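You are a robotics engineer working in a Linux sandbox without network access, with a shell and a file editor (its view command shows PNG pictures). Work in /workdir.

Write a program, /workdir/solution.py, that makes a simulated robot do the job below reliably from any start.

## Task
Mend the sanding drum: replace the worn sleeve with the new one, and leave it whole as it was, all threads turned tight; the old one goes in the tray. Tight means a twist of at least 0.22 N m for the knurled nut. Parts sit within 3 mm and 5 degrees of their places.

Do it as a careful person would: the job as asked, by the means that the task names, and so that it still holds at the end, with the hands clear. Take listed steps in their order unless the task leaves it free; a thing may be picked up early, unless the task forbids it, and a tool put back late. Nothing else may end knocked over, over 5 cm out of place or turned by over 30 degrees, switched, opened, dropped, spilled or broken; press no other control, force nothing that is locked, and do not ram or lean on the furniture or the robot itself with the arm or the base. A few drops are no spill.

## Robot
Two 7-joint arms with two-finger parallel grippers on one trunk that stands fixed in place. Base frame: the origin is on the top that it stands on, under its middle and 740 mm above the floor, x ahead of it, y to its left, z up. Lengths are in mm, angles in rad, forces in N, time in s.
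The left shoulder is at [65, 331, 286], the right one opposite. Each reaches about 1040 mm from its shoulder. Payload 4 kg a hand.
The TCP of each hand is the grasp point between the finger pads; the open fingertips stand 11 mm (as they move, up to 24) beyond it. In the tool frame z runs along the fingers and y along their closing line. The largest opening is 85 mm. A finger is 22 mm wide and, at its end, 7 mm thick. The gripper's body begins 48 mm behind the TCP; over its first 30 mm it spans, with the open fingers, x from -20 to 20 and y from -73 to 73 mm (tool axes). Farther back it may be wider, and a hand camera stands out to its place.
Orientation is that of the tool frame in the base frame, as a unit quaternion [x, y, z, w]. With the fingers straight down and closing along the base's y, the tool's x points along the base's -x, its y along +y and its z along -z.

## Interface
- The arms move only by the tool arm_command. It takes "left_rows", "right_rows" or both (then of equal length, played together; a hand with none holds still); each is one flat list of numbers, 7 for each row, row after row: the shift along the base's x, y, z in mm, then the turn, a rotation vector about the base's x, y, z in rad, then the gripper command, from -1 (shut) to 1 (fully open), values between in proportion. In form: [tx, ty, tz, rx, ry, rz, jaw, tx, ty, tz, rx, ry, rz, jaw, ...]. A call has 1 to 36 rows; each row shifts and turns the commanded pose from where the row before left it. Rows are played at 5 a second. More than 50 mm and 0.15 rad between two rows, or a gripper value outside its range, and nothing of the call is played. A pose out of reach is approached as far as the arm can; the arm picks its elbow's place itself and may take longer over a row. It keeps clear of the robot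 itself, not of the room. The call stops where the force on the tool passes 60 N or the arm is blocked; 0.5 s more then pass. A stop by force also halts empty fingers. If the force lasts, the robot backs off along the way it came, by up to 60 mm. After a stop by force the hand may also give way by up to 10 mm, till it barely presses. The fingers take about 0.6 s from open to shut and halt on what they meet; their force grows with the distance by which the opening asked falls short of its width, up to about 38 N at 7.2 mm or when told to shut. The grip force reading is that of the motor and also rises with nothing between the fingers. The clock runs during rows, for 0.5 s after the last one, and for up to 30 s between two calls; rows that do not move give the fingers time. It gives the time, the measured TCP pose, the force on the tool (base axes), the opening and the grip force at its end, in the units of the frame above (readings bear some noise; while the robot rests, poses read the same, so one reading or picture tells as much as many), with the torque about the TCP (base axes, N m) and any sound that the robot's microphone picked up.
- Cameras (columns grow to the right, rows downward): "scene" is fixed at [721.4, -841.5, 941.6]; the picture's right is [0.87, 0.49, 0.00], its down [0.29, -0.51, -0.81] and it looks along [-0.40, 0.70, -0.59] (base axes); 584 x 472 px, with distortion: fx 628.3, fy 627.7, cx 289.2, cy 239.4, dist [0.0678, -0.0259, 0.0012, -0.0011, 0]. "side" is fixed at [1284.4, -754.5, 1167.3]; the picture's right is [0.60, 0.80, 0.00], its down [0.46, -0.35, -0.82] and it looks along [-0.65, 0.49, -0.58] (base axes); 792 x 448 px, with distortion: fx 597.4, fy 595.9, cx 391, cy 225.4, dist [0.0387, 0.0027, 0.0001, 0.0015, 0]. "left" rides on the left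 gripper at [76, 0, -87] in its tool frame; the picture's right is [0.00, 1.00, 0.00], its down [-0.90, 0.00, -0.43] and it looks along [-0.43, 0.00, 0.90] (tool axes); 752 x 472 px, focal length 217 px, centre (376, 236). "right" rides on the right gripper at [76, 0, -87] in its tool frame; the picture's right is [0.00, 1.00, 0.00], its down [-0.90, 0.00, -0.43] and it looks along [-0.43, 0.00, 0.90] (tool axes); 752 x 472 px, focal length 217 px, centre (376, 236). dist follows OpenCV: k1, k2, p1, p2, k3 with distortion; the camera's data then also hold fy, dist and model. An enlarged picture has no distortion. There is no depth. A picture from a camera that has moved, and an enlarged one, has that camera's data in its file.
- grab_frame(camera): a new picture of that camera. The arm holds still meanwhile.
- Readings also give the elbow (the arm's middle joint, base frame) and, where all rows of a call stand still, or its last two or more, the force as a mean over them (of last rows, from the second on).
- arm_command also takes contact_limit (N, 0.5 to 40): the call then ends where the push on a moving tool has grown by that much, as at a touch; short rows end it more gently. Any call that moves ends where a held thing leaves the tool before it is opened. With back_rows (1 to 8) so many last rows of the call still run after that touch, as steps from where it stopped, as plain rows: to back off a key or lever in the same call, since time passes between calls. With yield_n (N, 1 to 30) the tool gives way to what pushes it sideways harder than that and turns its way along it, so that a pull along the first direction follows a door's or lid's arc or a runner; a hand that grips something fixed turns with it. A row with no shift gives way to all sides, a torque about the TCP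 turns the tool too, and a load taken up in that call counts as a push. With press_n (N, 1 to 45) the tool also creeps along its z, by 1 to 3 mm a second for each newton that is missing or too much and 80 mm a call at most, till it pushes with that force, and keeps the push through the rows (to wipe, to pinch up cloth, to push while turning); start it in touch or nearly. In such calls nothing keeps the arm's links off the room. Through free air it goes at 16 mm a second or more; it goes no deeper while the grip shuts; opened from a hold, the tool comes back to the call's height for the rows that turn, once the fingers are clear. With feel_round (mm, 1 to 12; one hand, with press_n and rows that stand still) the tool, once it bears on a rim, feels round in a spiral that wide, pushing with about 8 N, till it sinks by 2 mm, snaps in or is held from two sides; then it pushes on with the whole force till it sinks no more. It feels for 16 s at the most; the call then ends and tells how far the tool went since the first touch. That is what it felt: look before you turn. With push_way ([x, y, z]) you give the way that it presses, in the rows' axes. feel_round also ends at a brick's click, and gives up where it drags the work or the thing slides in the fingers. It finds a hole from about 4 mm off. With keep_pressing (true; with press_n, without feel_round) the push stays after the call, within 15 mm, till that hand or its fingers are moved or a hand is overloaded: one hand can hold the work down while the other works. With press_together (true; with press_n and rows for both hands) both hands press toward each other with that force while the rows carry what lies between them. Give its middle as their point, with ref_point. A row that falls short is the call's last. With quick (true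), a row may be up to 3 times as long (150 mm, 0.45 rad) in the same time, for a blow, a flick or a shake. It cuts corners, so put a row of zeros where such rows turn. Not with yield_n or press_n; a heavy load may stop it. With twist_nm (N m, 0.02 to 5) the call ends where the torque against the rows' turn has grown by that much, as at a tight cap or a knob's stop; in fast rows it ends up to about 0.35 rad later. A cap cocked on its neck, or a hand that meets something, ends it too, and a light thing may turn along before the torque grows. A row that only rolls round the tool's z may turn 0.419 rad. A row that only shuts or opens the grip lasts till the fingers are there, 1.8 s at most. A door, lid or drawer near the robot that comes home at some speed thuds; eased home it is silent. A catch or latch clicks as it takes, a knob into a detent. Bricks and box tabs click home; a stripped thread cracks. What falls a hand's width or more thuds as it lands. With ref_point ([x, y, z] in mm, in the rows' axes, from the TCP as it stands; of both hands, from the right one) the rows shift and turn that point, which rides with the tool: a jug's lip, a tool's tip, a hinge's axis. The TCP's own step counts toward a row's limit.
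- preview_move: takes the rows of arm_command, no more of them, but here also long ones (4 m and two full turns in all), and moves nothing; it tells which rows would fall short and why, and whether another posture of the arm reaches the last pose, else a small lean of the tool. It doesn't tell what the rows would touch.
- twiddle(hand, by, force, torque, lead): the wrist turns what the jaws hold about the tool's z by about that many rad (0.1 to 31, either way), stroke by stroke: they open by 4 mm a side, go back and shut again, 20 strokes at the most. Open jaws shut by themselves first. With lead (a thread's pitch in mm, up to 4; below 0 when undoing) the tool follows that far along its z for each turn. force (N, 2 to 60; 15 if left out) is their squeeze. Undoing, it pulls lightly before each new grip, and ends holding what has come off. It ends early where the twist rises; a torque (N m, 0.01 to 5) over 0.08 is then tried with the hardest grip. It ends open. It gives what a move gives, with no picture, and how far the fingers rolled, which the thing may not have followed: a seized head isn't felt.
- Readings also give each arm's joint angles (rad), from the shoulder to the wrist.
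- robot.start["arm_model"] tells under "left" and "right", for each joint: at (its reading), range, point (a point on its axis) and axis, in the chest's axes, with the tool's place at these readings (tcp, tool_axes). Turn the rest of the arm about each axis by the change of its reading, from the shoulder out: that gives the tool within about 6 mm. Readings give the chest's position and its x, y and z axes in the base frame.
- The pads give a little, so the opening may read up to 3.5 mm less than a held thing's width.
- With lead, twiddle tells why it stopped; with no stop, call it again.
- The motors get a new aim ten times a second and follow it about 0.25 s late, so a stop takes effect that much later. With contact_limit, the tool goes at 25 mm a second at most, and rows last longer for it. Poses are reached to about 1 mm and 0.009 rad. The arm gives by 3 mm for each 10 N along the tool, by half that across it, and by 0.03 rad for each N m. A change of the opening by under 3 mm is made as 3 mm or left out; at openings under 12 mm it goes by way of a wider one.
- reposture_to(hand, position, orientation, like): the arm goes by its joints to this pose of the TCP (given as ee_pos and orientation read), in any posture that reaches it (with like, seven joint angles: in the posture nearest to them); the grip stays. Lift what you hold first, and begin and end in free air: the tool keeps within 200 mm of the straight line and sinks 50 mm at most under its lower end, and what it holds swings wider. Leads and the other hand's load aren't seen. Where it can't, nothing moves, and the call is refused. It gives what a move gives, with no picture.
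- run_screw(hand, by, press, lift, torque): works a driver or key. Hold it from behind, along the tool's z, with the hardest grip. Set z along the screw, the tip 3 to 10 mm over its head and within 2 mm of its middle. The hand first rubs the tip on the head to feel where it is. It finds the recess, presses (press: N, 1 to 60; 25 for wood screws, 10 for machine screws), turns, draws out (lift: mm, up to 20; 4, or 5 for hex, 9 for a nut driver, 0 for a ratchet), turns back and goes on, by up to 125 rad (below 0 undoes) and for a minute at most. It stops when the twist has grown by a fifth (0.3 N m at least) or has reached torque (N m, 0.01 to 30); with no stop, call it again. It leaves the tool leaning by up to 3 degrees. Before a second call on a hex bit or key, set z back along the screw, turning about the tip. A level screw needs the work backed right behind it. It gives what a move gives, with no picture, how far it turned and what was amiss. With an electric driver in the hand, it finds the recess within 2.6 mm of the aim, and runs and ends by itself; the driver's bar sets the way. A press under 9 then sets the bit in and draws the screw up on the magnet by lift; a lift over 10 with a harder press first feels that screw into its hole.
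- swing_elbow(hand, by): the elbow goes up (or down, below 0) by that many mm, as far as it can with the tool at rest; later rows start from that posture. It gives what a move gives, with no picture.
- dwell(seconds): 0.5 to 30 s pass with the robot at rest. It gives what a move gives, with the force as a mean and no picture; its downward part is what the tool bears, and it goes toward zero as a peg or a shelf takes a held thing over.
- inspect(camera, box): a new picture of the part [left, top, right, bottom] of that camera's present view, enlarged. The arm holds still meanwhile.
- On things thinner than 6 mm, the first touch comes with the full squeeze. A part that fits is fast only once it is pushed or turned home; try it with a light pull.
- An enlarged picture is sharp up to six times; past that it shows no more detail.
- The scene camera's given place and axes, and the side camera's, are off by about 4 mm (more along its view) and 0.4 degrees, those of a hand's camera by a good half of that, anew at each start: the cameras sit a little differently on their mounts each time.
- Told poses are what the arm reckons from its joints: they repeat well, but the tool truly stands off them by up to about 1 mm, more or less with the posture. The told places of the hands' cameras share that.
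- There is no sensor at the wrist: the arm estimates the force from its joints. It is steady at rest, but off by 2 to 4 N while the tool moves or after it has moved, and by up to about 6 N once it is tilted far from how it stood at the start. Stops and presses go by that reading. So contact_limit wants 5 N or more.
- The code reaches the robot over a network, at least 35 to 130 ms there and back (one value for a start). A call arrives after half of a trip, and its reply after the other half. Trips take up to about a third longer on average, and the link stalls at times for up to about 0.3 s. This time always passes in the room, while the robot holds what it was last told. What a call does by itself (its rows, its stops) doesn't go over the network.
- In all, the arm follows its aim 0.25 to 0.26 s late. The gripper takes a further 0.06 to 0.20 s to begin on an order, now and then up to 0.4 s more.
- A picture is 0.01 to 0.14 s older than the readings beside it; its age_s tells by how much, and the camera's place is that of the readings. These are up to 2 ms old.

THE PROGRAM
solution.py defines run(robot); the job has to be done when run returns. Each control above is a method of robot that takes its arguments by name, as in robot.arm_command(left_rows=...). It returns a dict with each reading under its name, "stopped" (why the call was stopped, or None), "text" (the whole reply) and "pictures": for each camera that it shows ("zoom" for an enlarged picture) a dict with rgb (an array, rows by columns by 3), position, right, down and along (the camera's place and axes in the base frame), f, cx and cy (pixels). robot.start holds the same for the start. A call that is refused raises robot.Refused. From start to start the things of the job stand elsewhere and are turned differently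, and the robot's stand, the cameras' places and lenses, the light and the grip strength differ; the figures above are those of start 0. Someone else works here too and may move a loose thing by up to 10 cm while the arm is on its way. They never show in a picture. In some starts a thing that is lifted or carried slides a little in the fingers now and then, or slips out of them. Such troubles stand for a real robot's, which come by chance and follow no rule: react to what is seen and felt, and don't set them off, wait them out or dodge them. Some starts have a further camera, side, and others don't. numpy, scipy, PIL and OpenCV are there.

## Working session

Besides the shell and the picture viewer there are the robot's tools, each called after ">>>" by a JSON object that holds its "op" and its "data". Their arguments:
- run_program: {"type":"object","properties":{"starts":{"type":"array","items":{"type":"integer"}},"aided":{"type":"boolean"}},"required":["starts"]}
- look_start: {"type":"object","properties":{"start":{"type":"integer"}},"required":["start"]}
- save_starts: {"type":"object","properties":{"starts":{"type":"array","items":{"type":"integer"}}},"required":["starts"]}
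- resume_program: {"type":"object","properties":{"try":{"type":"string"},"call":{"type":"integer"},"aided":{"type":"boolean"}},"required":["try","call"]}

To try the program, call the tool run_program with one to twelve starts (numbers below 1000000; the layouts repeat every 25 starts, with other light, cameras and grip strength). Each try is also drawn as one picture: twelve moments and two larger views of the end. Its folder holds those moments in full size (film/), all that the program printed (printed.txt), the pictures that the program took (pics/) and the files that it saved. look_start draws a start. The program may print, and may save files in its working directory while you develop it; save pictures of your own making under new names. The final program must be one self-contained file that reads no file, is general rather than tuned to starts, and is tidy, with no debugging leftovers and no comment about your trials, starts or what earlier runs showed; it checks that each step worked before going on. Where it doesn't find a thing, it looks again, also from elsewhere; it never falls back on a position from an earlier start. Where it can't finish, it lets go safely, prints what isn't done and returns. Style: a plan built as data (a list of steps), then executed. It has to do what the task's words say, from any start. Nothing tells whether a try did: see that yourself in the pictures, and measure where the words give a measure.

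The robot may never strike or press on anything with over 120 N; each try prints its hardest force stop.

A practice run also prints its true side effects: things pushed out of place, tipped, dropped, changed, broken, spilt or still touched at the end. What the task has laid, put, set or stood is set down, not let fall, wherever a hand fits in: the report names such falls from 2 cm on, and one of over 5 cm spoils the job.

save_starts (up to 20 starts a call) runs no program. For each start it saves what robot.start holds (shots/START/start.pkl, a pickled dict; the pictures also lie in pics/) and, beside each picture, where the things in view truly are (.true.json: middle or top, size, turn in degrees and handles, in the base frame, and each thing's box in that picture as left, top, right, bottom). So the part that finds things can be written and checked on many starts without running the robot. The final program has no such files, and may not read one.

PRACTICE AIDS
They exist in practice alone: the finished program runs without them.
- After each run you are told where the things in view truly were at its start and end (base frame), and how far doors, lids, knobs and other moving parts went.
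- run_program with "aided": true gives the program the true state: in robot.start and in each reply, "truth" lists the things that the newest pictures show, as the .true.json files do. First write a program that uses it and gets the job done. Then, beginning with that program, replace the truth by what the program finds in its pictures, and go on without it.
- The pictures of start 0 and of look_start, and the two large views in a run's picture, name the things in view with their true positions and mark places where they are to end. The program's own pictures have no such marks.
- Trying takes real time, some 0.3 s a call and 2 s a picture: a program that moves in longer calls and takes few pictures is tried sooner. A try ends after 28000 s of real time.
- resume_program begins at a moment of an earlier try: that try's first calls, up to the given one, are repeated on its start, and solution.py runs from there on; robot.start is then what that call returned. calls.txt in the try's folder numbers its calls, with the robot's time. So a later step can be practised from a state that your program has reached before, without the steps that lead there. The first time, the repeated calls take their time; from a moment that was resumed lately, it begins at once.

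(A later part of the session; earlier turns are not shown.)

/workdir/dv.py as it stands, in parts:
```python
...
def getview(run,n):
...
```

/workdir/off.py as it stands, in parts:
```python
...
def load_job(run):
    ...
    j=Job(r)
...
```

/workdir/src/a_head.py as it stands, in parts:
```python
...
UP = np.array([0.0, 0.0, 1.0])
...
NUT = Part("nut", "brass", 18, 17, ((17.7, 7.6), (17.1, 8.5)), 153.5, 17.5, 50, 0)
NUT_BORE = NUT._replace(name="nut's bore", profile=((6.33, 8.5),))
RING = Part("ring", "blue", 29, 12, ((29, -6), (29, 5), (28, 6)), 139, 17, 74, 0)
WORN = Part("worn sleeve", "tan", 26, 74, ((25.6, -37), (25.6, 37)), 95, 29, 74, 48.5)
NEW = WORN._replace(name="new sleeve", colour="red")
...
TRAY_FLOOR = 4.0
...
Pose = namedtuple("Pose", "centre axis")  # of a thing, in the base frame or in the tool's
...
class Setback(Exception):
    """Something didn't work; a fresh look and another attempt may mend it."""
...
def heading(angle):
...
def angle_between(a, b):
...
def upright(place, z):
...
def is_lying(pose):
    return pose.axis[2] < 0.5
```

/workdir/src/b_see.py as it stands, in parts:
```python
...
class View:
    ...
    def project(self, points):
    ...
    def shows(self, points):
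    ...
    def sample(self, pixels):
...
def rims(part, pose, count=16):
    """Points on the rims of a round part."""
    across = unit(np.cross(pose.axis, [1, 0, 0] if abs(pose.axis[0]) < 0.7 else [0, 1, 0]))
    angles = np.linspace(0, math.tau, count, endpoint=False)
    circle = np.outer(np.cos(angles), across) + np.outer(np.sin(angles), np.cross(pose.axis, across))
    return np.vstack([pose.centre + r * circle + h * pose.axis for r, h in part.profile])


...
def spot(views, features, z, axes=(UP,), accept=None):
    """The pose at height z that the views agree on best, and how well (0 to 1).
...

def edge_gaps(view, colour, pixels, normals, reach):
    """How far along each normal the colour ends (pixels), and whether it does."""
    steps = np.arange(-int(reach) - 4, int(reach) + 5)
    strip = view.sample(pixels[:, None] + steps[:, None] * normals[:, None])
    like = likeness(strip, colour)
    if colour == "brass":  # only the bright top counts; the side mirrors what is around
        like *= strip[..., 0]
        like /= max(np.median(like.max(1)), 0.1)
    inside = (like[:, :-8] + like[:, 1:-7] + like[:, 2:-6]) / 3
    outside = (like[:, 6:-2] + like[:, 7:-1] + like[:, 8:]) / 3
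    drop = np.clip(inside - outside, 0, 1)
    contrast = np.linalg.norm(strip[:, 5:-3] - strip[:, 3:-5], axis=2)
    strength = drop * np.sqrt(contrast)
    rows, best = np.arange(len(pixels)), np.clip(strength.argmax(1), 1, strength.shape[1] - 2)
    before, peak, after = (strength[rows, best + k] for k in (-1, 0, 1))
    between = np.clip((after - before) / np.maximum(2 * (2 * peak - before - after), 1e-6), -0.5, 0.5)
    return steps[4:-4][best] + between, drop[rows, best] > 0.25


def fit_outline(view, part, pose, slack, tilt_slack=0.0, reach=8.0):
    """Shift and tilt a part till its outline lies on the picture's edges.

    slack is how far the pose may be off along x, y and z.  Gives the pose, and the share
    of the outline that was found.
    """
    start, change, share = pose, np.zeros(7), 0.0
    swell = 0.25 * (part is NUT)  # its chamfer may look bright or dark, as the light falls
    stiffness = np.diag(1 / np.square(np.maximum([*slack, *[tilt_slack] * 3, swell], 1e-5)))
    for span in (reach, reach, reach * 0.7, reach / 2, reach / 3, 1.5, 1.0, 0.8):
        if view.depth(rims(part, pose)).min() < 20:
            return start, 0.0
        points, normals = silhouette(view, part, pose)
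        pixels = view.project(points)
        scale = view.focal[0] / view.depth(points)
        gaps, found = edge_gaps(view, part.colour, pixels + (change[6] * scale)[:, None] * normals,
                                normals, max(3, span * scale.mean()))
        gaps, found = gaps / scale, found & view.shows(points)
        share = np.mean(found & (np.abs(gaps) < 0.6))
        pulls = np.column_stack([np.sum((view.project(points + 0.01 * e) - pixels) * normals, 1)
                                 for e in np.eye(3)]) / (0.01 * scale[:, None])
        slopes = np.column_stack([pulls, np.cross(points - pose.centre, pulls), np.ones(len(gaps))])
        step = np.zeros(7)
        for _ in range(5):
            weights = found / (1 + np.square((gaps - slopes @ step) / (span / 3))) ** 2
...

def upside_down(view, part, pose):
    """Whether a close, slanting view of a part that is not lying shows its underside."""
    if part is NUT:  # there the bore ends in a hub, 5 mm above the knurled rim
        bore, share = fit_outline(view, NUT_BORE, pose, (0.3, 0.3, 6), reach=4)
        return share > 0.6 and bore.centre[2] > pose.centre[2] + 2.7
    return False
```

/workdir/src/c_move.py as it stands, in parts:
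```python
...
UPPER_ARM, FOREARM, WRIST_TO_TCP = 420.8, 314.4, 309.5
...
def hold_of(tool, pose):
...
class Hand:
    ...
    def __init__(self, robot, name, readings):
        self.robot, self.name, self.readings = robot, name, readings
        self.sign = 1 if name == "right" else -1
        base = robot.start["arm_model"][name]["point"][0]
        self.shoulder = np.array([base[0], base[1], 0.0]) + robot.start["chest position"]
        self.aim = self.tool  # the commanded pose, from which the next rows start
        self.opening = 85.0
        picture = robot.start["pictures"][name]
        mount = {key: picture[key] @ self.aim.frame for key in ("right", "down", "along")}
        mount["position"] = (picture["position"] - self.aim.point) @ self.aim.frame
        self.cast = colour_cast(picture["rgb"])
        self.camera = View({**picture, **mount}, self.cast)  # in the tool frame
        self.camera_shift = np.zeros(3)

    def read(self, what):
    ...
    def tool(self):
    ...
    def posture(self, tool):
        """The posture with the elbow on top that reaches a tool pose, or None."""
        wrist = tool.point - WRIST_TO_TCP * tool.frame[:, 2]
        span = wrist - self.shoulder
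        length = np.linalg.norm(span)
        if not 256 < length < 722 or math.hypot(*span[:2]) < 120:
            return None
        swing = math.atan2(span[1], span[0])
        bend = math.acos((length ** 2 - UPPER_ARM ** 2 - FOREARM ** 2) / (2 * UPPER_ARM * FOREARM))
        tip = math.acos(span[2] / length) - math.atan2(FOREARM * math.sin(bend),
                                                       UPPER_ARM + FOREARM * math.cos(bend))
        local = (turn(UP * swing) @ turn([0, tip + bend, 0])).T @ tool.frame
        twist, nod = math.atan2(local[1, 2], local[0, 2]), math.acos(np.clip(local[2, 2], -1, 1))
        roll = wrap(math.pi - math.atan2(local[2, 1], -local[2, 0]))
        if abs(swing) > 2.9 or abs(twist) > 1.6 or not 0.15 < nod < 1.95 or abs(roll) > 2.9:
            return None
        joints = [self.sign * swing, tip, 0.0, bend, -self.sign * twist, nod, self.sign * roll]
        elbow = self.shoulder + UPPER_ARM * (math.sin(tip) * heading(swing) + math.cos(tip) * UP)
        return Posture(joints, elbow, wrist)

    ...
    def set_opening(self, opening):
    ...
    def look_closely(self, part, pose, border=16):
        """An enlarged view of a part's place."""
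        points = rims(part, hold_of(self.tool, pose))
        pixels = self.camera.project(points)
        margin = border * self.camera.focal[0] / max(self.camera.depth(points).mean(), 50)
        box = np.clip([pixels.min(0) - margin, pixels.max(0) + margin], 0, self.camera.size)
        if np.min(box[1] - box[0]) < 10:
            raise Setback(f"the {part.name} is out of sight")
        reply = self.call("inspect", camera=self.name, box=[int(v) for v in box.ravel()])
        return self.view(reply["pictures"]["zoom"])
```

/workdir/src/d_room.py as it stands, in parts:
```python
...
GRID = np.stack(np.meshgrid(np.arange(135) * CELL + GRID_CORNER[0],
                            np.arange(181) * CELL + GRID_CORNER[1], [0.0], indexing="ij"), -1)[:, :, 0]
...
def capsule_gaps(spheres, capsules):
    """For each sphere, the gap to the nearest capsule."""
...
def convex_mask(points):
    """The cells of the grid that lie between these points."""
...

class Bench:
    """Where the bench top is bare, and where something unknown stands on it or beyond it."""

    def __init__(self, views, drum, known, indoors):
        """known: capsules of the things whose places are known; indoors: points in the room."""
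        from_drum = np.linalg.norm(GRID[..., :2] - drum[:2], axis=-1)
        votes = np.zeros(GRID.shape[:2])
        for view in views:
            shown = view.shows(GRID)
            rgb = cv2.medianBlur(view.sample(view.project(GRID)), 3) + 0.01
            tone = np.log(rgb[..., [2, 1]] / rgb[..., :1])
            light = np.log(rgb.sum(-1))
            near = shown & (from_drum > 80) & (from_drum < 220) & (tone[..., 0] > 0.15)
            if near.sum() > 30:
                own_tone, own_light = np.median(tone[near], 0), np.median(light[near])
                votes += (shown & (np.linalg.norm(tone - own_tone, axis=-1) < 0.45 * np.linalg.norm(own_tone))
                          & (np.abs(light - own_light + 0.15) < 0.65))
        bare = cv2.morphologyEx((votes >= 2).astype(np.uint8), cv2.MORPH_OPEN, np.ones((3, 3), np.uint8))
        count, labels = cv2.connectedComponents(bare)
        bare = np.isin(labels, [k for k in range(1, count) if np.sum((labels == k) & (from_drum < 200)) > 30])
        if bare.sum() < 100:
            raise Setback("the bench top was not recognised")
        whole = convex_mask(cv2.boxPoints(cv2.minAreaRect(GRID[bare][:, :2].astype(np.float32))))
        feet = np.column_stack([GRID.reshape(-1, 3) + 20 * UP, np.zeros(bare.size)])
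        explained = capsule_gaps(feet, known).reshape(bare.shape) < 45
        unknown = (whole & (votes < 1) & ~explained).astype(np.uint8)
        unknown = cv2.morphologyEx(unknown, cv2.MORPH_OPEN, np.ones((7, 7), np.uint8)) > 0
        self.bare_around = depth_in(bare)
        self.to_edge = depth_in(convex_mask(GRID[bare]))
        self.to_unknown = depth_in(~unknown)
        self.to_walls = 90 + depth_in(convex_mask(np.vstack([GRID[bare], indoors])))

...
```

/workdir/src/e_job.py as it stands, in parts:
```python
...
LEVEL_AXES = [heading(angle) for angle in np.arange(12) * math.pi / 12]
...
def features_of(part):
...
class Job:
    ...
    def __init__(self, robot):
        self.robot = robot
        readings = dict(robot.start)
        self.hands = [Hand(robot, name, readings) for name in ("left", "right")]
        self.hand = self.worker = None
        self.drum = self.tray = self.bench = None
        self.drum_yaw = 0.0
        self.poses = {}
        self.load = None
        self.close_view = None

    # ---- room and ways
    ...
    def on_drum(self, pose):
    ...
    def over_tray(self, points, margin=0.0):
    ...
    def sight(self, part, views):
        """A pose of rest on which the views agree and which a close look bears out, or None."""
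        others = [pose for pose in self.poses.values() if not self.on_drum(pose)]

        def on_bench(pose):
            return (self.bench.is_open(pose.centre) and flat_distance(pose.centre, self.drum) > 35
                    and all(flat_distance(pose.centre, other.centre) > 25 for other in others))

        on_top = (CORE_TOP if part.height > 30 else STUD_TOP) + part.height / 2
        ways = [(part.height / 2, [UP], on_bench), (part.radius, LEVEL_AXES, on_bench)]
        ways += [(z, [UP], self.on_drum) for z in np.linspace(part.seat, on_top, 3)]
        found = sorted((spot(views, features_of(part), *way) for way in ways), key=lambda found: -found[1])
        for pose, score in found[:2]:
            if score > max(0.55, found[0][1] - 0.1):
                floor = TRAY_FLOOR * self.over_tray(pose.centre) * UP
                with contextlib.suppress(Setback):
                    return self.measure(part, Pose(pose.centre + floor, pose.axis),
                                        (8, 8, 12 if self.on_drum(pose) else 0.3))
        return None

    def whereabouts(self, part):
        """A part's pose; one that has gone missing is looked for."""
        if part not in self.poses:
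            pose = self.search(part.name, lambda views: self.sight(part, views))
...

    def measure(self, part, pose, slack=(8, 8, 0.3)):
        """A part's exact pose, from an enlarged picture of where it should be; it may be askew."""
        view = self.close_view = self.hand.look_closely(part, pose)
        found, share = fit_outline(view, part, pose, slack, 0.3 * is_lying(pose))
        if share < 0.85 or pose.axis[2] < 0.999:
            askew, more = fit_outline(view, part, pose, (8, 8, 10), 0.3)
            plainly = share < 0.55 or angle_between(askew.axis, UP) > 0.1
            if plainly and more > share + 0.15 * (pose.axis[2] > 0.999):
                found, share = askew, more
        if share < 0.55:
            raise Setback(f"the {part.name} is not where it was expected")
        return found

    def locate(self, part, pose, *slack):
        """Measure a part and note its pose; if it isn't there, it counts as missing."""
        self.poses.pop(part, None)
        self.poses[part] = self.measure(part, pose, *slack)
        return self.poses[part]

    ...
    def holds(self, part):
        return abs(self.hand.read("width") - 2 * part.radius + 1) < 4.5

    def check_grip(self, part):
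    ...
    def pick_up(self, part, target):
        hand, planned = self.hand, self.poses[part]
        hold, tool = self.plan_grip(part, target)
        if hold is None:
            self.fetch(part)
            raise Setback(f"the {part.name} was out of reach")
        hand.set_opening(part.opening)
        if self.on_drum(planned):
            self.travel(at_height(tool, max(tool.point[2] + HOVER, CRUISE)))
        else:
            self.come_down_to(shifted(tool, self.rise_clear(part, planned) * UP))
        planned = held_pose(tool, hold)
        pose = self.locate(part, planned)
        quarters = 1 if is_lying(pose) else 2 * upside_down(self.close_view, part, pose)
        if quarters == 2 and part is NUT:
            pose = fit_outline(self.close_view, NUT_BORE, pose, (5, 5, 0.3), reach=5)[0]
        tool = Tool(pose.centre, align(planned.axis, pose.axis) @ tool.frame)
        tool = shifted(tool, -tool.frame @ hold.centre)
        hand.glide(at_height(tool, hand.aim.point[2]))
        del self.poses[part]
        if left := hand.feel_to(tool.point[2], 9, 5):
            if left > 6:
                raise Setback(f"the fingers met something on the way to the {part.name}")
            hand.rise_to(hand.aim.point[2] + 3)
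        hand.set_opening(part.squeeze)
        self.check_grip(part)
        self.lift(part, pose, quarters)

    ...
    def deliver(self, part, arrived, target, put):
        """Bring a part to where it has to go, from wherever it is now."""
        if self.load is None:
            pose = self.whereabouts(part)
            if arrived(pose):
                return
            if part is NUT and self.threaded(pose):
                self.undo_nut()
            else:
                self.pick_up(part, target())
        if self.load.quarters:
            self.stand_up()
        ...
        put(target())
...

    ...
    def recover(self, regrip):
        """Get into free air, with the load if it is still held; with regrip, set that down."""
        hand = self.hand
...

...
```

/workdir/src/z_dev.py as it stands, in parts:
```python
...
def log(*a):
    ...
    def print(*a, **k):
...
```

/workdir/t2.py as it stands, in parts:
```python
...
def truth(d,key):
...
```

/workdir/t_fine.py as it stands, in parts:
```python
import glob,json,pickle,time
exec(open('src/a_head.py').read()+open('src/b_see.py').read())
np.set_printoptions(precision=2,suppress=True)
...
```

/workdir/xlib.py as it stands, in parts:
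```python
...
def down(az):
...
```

View /workdir/m.png

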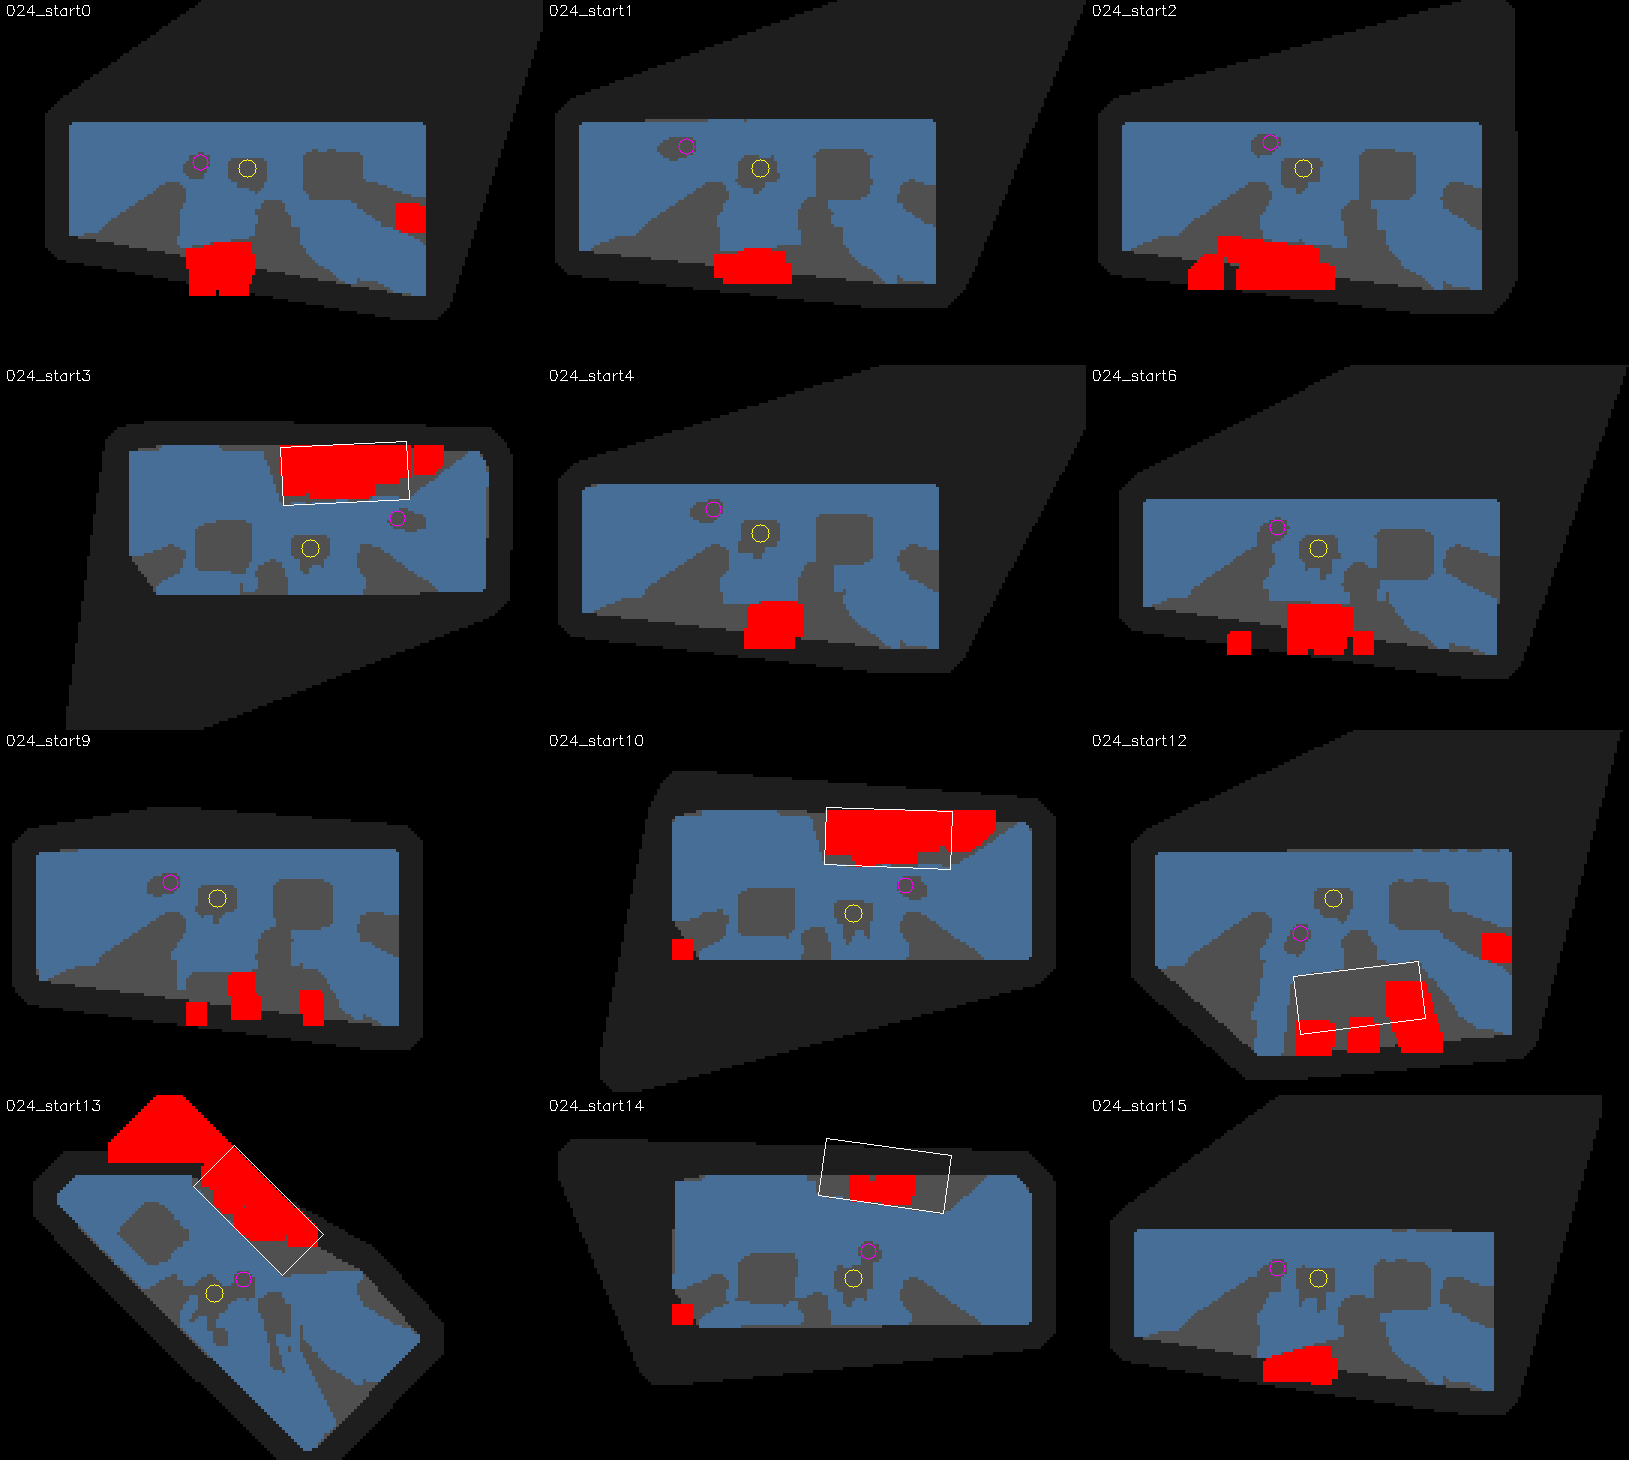

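```bash
cd /workdir && cat > t4.py <<'E'
exec(open('/workdir/off.py').read())
ims=[]
for run in ['024_start9','024_start12','024_start13','024_start14']:
    j=load_job(run)
    L=open(f'runs/{run}/log.txt').read().split('## Done')[0].split('\n')
    ns=[int(l.split()[0]) for l in L if 'grab_frame left' in l or 'grab_frame right' in l]
    vs=[getview(run,n) for n in ns]
    from_drum = np.linalg.norm(GRID[..., :2] - j.drum[:2], axis=-1)
    votes=np.zeros(GRID.shape)
    row=[]
    for k,(view,_,_) in enumerate(vs[:3]):
        shown = view.shows(GRID)
        rgb = cv2.medianBlur(view.sample(view.project(GRID)), 3) + 0.01
        tone = np.log(rgb[..., [2, 1]] / rgb[..., :1]); light = np.log(rgb.sum(-1))
        near = shown & (from_drum > 80) & (from_drum < 220) & (tone[..., 0] > 0.15)
        own_tone, own_light = np.median(tone[near], 0), np.median(light[near])
        votes[...,k]=(shown & (np.linalg.norm(tone - own_tone, axis=-1) < 0.45 * np.linalg.norm(own_tone)) & (np.abs(light - own_light + 0.15) < 0.65))
        row.append((np.clip(rgb*shown[...,None],0,1)*255).astype(np.uint8)[...,::-1])
    row.append((votes*255).astype(np.uint8))
    ims.append(np.hstack([cv2.resize(x[::-1,::-1][20:125,15:165],None,fx=3,fy=3,interpolation=cv2.INTER_NEAREST) for x in row]))
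cv2.imwrite('m.png',np.vstack(ims))
E
python t4.py
```

```text
(no output)
```

View /workdir/m.png

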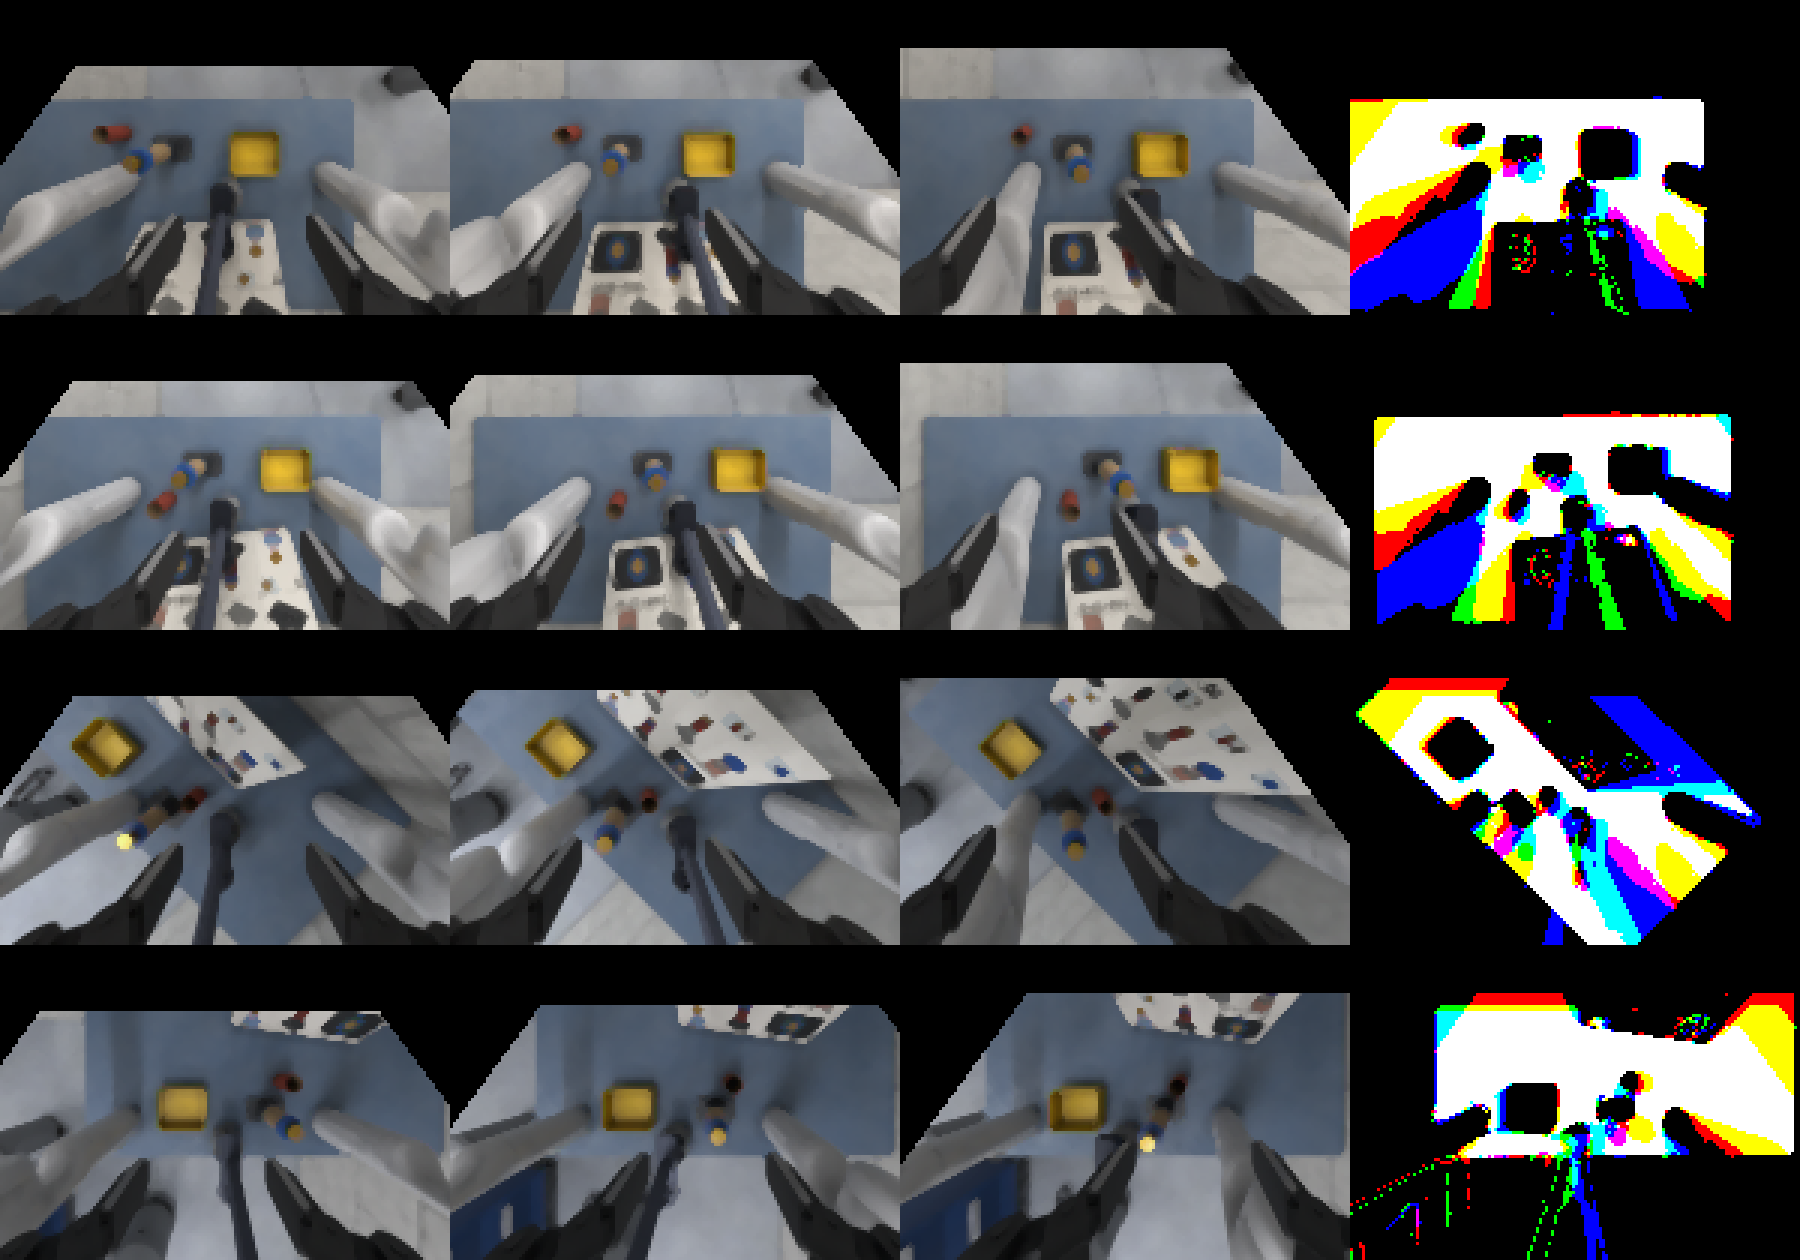

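```bash
cd /workdir && python - <<'E'
s=open('src/d_room.py').read()
a=s.index('class Bench:'); b=s.index('        self.bare_around =')
s=s[:a]+'''def opened(mask, width):
    """A mask without its specks and strips of less than this many cells."""
    return cv2.morphologyEx(mask.astype(np.uint8), cv2.MORPH_OPEN, np.ones((width, width), np.uint8)) > 0


def bare_cells(view, from_drum):
    """The cells that have, in a view, the colour of the bench round the drum."""
    shown = view.shows(GRID)
    rgb = cv2.medianBlur(view.sample(view.project(GRID)), 3) + 0.01
    tone, light = np.log(rgb[..., [2, 1]] / rgb[..., :1]), np.log(rgb.sum(-1))
    near = shown & (from_drum > 80) & (from_drum < 220) & (tone[..., 0] > 0.15)
    if near.sum() < 30:
        return near
    own_tone, own_light = np.median(tone[near], 0), np.median(light[near])
    return (shown & (np.linalg.norm(tone - own_tone, axis=-1) < 0.45 * np.linalg.norm(own_tone))
            & (np.abs(light - own_light + 0.15) < 0.65))


def touching(points, radius, capsules):
    """For a grid of points, which lie within this distance of a capsule."""
    spheres = np.insert(points.reshape(-1, 3), 3, radius, axis=1)
    return capsule_gaps(spheres, capsules).reshape(points.shape[:2]) < 0


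class Bench:
    """Where the bench top is bare, and where something unknown stands on it or beyond it."""

    def __init__(self, views, drum, known, indoors):
        """known: capsules of the things whose places are known; indoors: points in the room."""
        from_drum = np.linalg.norm(GRID[..., :2] - drum[:2], axis=-1)
        seen = np.array([opened(bare_cells(view, from_drum), 2) for view in views])
        hidden = np.array([np.any([touching(GRID + share * (view.position - GRID), 10, known)
                                   for share in np.arange(0.1, 0.9, 0.08)], 0) for view in views])
        count, labels = cv2.connectedComponents(opened(seen.sum(0) >= 2, 3).astype(np.uint8))
        bare = np.isin(labels, [k for k in range(1, count) if np.sum((labels == k) & (from_drum < 200)) > 30])
        if bare.sum() < 100:
            raise Setback("the bench top was not recognised")
        whole = convex_mask(cv2.boxPoints(cv2.minAreaRect(GRID[bare][:, :2].astype(np.float32))))
        explained = touching(GRID + 20 * UP, 30, known) | hidden.all(0)
        unknown = opened(whole & ~bare & ~opened((seen & ~hidden).any(0), 4) & ~explained, 7)
'''+s[b:]
open('src/d_room.py','w').write(s)
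E
time python t3.py
```

```text
real	0m15.888s
user	0m14.957s
sys	0m1.085s
```

View /workdir/m.png

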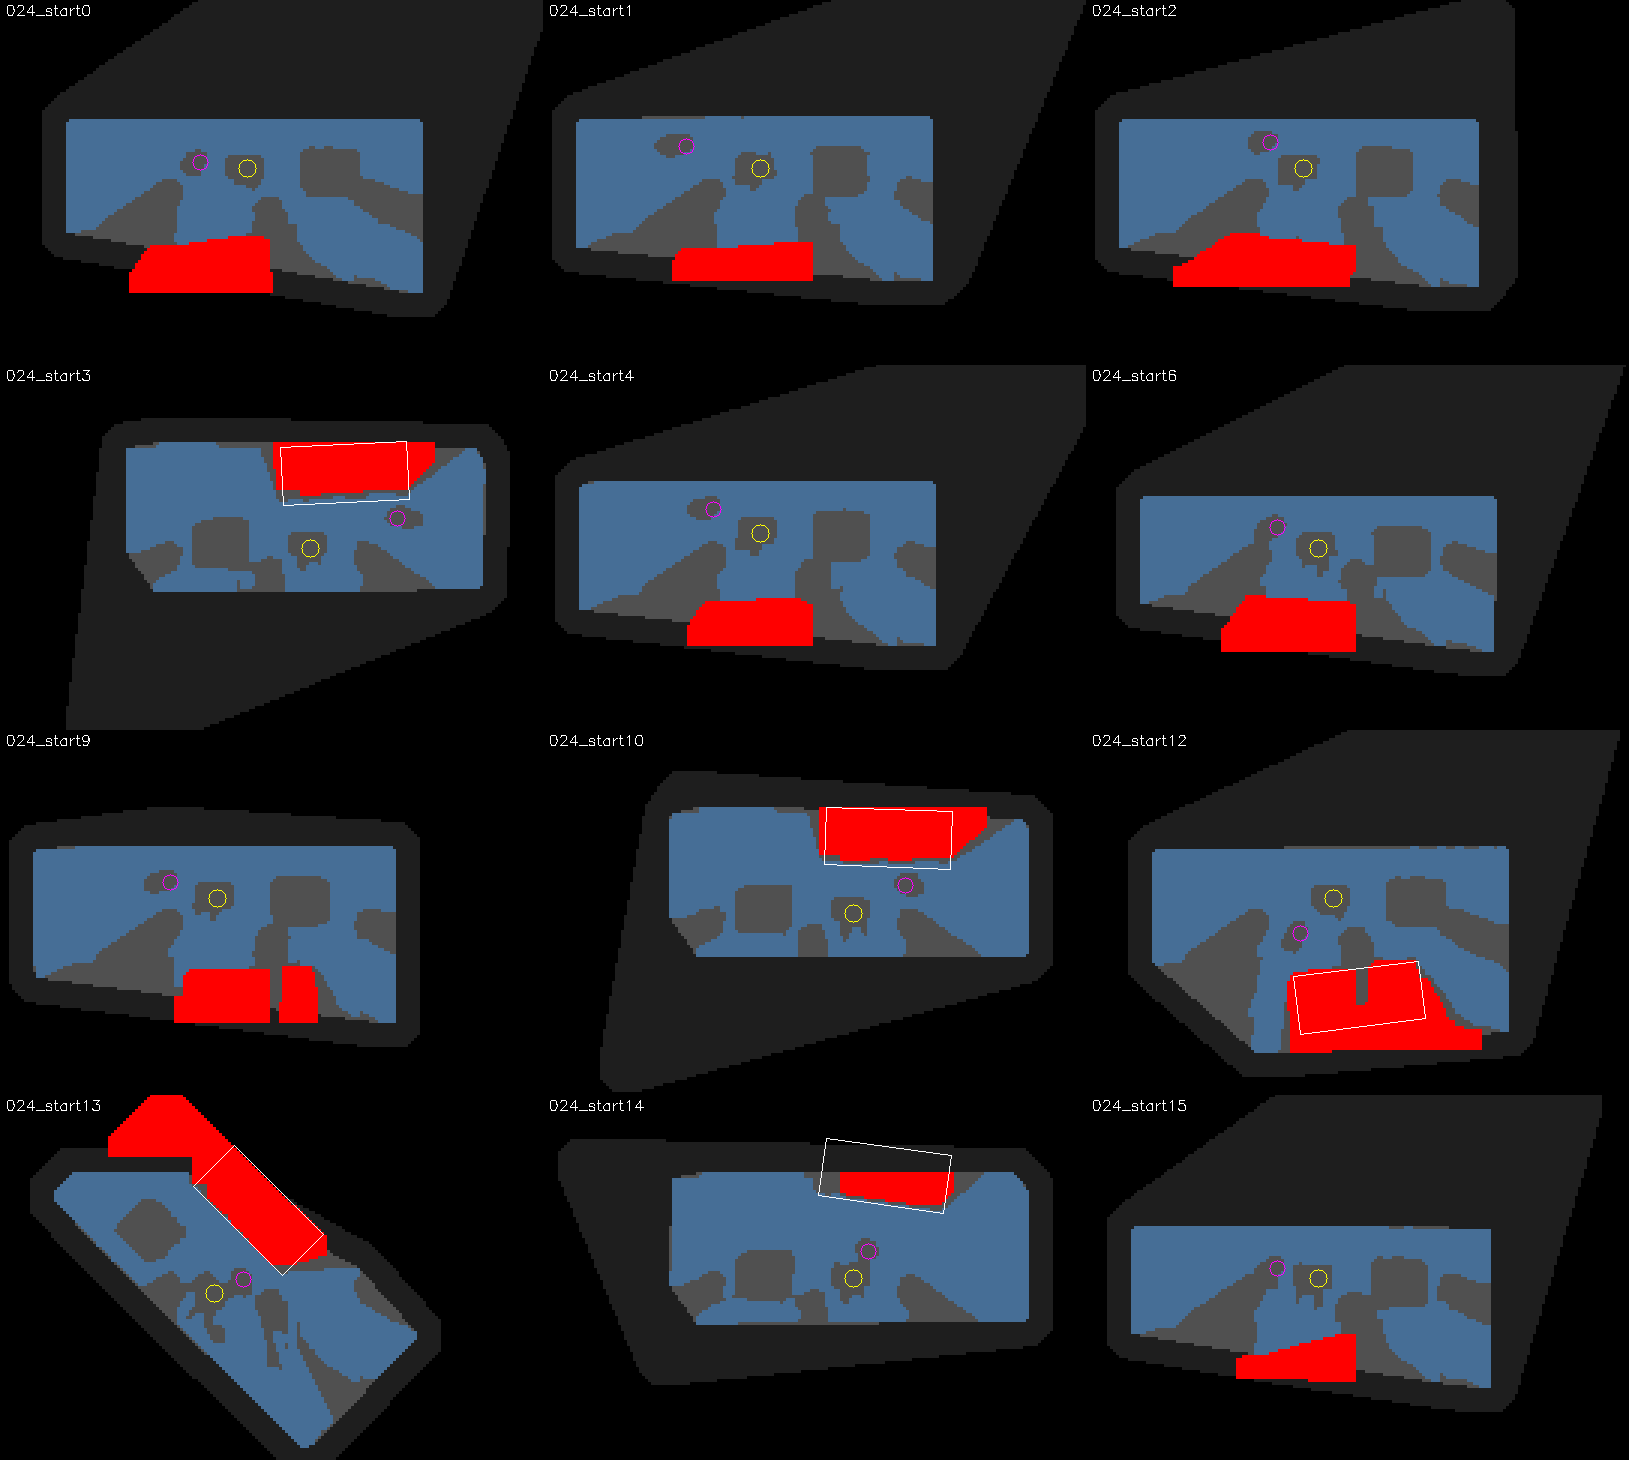

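```bash
cd /workdir && grep -h -B1 "> lift .* sleeve" runs/022_*/log.txt | grep -o "w=[0-9.]* g=[0-9.]*" | sort -t= -k3 -n | tr '\n' ' '; cat > sub.py <<'E'
def sub(path, pairs):
    s=open(path).read()
    for a,b in pairs:
        assert s.count(a)==1,(path,a,s.count(a))
        s=s.replace(a,b)
    open(path,'w').write(s)
E
python - <<'E'
from sub import sub
sub('src/d_room.py',[
('opened(bare_cells(view, from_drum), 2)','opened(bare_cells(view, from_drum), 3)'),
('opened(seen.sum(0) >= 2, 3).astype','(seen.sum(0) >= 2).astype'),
('.any(0), 4) & ~explained, 7)','.any(0), 3) & ~explained, 5)'),
])
sub('src/a_head.py',[
('return pose.axis[2] < 0.5','return abs(pose.axis[2]) < 0.5'),
('''NUT_BORE = NUT._replace(name="nut's bore", profile=((6.33, 8.5),))
''','''NUT_BORE = NUT._replace(name="nut's bore", profile=((6.33, 8.5),))
KNURL = ((17.7, -5.7), (17.7, 5.7))  # the nut's outline when it stands on its edge
'''),
])
sub('src/b_see.py',[
('''    return np.vstack([pose.centre + r * circle + h * pose.axis for r, h in part.profile])
''','''    profile = KNURL if part is NUT and is_lying(pose) else part.profile
    return np.vstack([pose.centre + r * circle + h * pose.axis for r, h in profile])
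'''),
('''def edge_gaps(view, colour, pixels, normals, reach):
    """How far along each normal the colour ends (pixels), and whether it does."""
''','''def edge_gaps(view, colour, pixels, normals, reach, bright=False):
    """How far along each normal the colour, or its bright part, ends (pixels), and whether it does."""
'''),
('''    if colour == "brass":  # only the bright top counts; the side mirrors what is around
''','''    if bright:
'''),
('''    swell = 0.25 * (part is NUT)''','''    bright = part.colour == "brass" and not is_lying(pose)  # the nut's side mirrors what is around
    swell = 0.25 * (part is NUT)'''),
('''normals, max(3, span * scale.mean()))''','''normals, max(3, span * scale.mean()), bright)'''),
('''def upside_down(view, part, pose):
    """Whether a close, slanting view of a part that is not lying shows its underside."""
    if part is NUT:  # there the bore ends in a hub, 5 mm above the knurled rim
        bore, share = fit_outline(view, NUT_BORE, pose, (0.3, 0.3, 6), reach=4)
        return share > 0.6 and bore.centre[2] > pose.centre[2] + 2.7
    return False
''','''def fit_part(view, part, pose, slack):
    """Like fit_outline; where the outline plainly shows the part to be askew, it is taken so."""
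    found, share = fit_outline(view, part, pose, slack, 0.3 * is_lying(pose))
    was_askew = 0.1 < abs(pose.axis[2]) < 0.995
    if share < 0.85 or was_askew:
        askew, more = fit_outline(view, part, pose, (8, 8, 10), 0.3)
        plainly = share < 0.55 or abs(math.asin(askew.axis[2]) - math.pi / 2 * (not is_lying(pose))) > 0.1
        if more > share + (0 if was_askew else 0.15) and (plainly or was_askew):
            return askew, more
    return found, share


def shows_hub(view, pose):
    """Whether a slanting view shows the nut upside down: its bore then ends 5 mm above its rim."""
    bore, share = fit_outline(view, NUT_BORE, pose, (0.3, 0.3, 6), reach=4)
    return share > 0.6 and bore.centre[2] > pose.centre[2] + 2.7
'''),
])
sub('src/c_move.py',[
('''        self.opening = 85.0
''','''        self.opening = 85.0
        self.barred = []  # tool poses that the arm has failed to reach
'''),
('''        wrist = tool.point - WRIST_TO_TCP * tool.frame[:, 2]
''','''        if any(np.linalg.norm(tool.point - other.point) < 30 and np.sum(tool.frame * other.frame) > 2.85
               for other in self.barred):
            return None
        wrist = tool.point - WRIST_TO_TCP * tool.frame[:, 2]
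'''),
('''            self.aim = self.tool
            raise Setback(f"the {self.name} arm fell short of its aim")
''','''            self.aim = self.tool
            self.barred.append(goal)
            raise Setback(f"the {self.name} arm fell short of its aim")
'''),
('''        points = rims(part, hold_of(self.tool, pose))
''','''        points = (rims(part, pose) - self.tool.point) @ self.tool.frame
'''),
])
sub('src/e_job.py',[
('''        self.close_view = None
''',''),
('''        found = sorted((spot(views, features_of(part), *way) for way in ways), key=lambda found: -found[1])
        for pose, score in found[:2]:
            if score > max(0.55, found[0][1] - 0.1):
                floor = TRAY_FLOOR * self.over_tray(pose.centre) * UP
                with contextlib.suppress(Setback):
                    return self.measure(part, Pose(pose.centre + floor, pose.axis),
                                        (8, 8, 12 if self.on_drum(pose) else 0.3))
        return None
''','''        found = sorted((spot(views, features_of(part), *way) for way in ways), key=lambda found: -found[1])
        most, best = 0.6, None
        for pose, score in found[:2]:
            if score > max(0.55, found[0][1] - 0.15):
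                pose = Pose(pose.centre + TRAY_FLOOR * self.over_tray(pose.centre) * UP, pose.axis)
                with contextlib.suppress(Setback):
                    pose, share = fit_part(self.hand.look_closely(part, pose), part, pose,
                                           (8, 8, 12 if self.on_drum(pose) else 0.3))
                    if share - 0.1 * is_lying(pose) > most:
                        most, best = share - 0.1 * is_lying(pose), pose
        return best
'''),
('''    def measure(self, part, pose, slack=(8, 8, 0.3)):
        """A part's exact pose, from an enlarged picture of where it should be; it may be askew."""
        view = self.close_view = self.hand.look_closely(part, pose)
        found, share = fit_outline(view, part, pose, slack, 0.3 * is_lying(pose))
        if share < 0.85 or pose.axis[2] < 0.999:
            askew, more = fit_outline(view, part, pose, (8, 8, 10), 0.3)
            plainly = share < 0.55 or angle_between(askew.axis, UP) > 0.1
            if plainly and more > share + 0.15 * (pose.axis[2] > 0.999):
                found, share = askew, more
''','''    def measure(self, part, pose, slack=(8, 8, 0.3), view=None):
        """A part's exact pose, from an enlarged view of where it should be."""
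        found, share = fit_part(view or self.hand.look_closely(part, pose), part, pose, slack)
'''),
('''    def locate(self, part, pose, *slack):''','''    def locate(self, part, pose, *slack, view=None):'''),
('''self.measure(part, pose, *slack)
''','''self.measure(part, pose, *slack, view=view)
'''),
('''        pose = self.locate(part, planned)
        quarters = 1 if is_lying(pose) else 2 * upside_down(self.close_view, part, pose)
        if quarters == 2 and part is NUT:
            pose = fit_outline(self.close_view, NUT_BORE, pose, (5, 5, 0.3), reach=5)[0]
''','''        view = hand.look_closely(part, planned)
        pose = self.locate(part, planned, view=view)
        quarters = int(is_lying(pose))
        if part is NUT and not quarters and shows_hub(view, pose):
            pose, quarters = fit_outline(view, NUT_BORE, pose, (5, 5, 0.3), reach=5)[0], 2
'''),
('''        return abs(self.hand.read("width") - 2 * part.radius + 1) < 4.5
''','''        return abs(self.hand.read("width") - 2 * part.radius + 1) < 4.5 and self.hand.read("gripper_force") > 1.5
'''),
('''        if self.load is None:
            hand.set_opening(min(''','''        if regrip:
            self.poses = {part: pose for part, pose in self.poses.items() if pose.axis[2] > 0.99}
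        if self.load is None:
            hand.set_opening(min('''),
('''        """Get into free air, with the load if it is still held; with regrip, set that down."""''',
'''        """Get into free air, with the load if it is still held.

        With regrip, the load is set down, and parts that seemed askew have to be found anew.
        """'''),
])
E
./build.sh; python t3.py; cat > t2b.py <<'E'
exec(open('/workdir/t2.py').read().split("if __name__")[0])
for run,n,yaw in (('025_start12',298,3.403),('025_start14',307,3.927),('025_start2',318,2.88)):
    view,pic,d=getview(run,n); t,tilt=truth(d,'nut')
    for off,dy in (((0,0,0),0),((4,-3,0),0.2),((-5,2,0),-0.25)):
        p,s=fit_part(view,NUT,Pose(t+off,heading(yaw+dy)),(8,8,0.3)); print(run,t,p.centre-t,p.axis,heading(yaw),round(s,2))
    print('   as upright',fit_part(view,NUT,upright(t,8.5),(8,8,.3)))
for run,ns_ in (('025_start12',(300,302)),('025_start14',(309,311)),('025_start2',(320,322))):
    L=open(f'runs/{run}/log.txt').read().split('UPSET nut')[1].split('\n')
    ns_=[int(l.split()[0]) for l in L if 'grab_frame' in l][:2]
    vs=[getview(run,n)[0] for n in ns_]
    print(run,spot(vs,features_of(NUT),8.5),spot(vs,features_of(NUT),18,LEVEL_AXES))
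E
python t2b.py
```

```text
w=50.9 g=4.8 w=51.3 g=4.9 w=50.4 g=5.2 w=51.3 g=5.7 w=50.4 g=5.9 w=50.4 g=6.1 w=50.7 g=6.7 w=50.8 g=6.7 w=51.2 g=7.1 w=51.1 g=7.3 w=50.9 g=7.5 w=51.2 g=7.5 w=50.9 g=8.1 w=51.3 g=8.1 w=50.9 g=8.4 w=51.3 g=8.5 w=50.8 g=9.6 w=50.8 g=10.4 w=50.8 g=10.4 w=50.8 g=10.9 w=50.9 g=12.1 w=50.9 g=12.3 1549 solution.py
025_start12 [179. 226.  18.] [-1.5  -1.5  -0.02] [-0.96 -0.27  0.07] [-0.97 -0.26  0.  ] 0.82
025_start12 [179. 226.  18.] [-1.5  -1.51 -0.02] [-0.96 -0.27  0.07] [-0.97 -0.26  0.  ] 0.83
025_start12 [179. 226.  18.] [-1.51 -1.5  -0.01] [-0.96 -0.27  0.08] [-0.97 -0.26  0.  ] 0.84
   as upright (Pose(centre=array([177.64, 224.83,  11.52]), axis=array([ 0.19, -0.01,  0.98])), np.float64(0.7291666666666666))
025_start14 [299. -80.  17.] [-1.81 -1.2  -0.  ] [-0.71 -0.7   0.06] [-0.71 -0.71  0.  ] 0.8
025_start14 [299. -80.  17.] [-1.81 -1.2  -0.01] [-0.71 -0.7   0.06] [-0.71 -0.71  0.  ] 0.82
025_start14 [299. -80.  17.] [-1.81 -1.2  -0.  ] [-0.71 -0.7   0.07] [-0.71 -0.71  0.  ] 0.8
   as upright (Pose(centre=array([297.45, -80.85,   8.52]), axis=array([-0.,  0.,  1.])), np.float64(0.5625))
025_start2 [218.  57.  18.] [-1.73 -0.67  0.04] [-0.97  0.26  0.05] [-0.97  0.26  0.  ] 0.78
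025_start2 [218.  57.  18.] [-1.72 -0.67  0.04] [-0.96  0.26  0.05] [-0.97  0.26  0.  ] 0.78
025_start2 [218.  57.  18.] [-1.73 -0.66  0.04] [-0.97  0.26  0.04] [-0.97  0.26  0.  ] 0.79
   as upright (Pose(centre=array([214.48,  56.72,  15.  ]), axis=array([ 0.23, -0.02,  0.97])), np.float64(0.75))
025_start12 (Pose(centre=array([178.15, 225.64,   8.5 ]), axis=array([0., 0., 1.])), np.float64(0.5237831055143194)) (Pose(centre=array([176.99, 225.21,  18.  ]), axis=array([0.96, 0.27, 0.  ])), np.float64(0.7621847936882739))
025_start14 (Pose(centre=array([299.21, -80.97,   8.5 ]), axis=array([0., 0., 1.])), np.float64(0.5154230911045867)) (Pose(centre=array([299.02, -81.73,  18.  ]), axis=array([0.68, 0.74, 0.  ])), np.float64(0.8076062380905635))
025_start2 (Pose(centre=array([220.13,  54.28,   8.5 ]), axis=array([0., 0., 1.])), np.float64(0.5300152779668216)) (Pose(centre=array([217.91,  54.08,  18.  ]), axis=array([-0.97,  0.23,  0.  ])), np.float64(0.7605826735821848))
```

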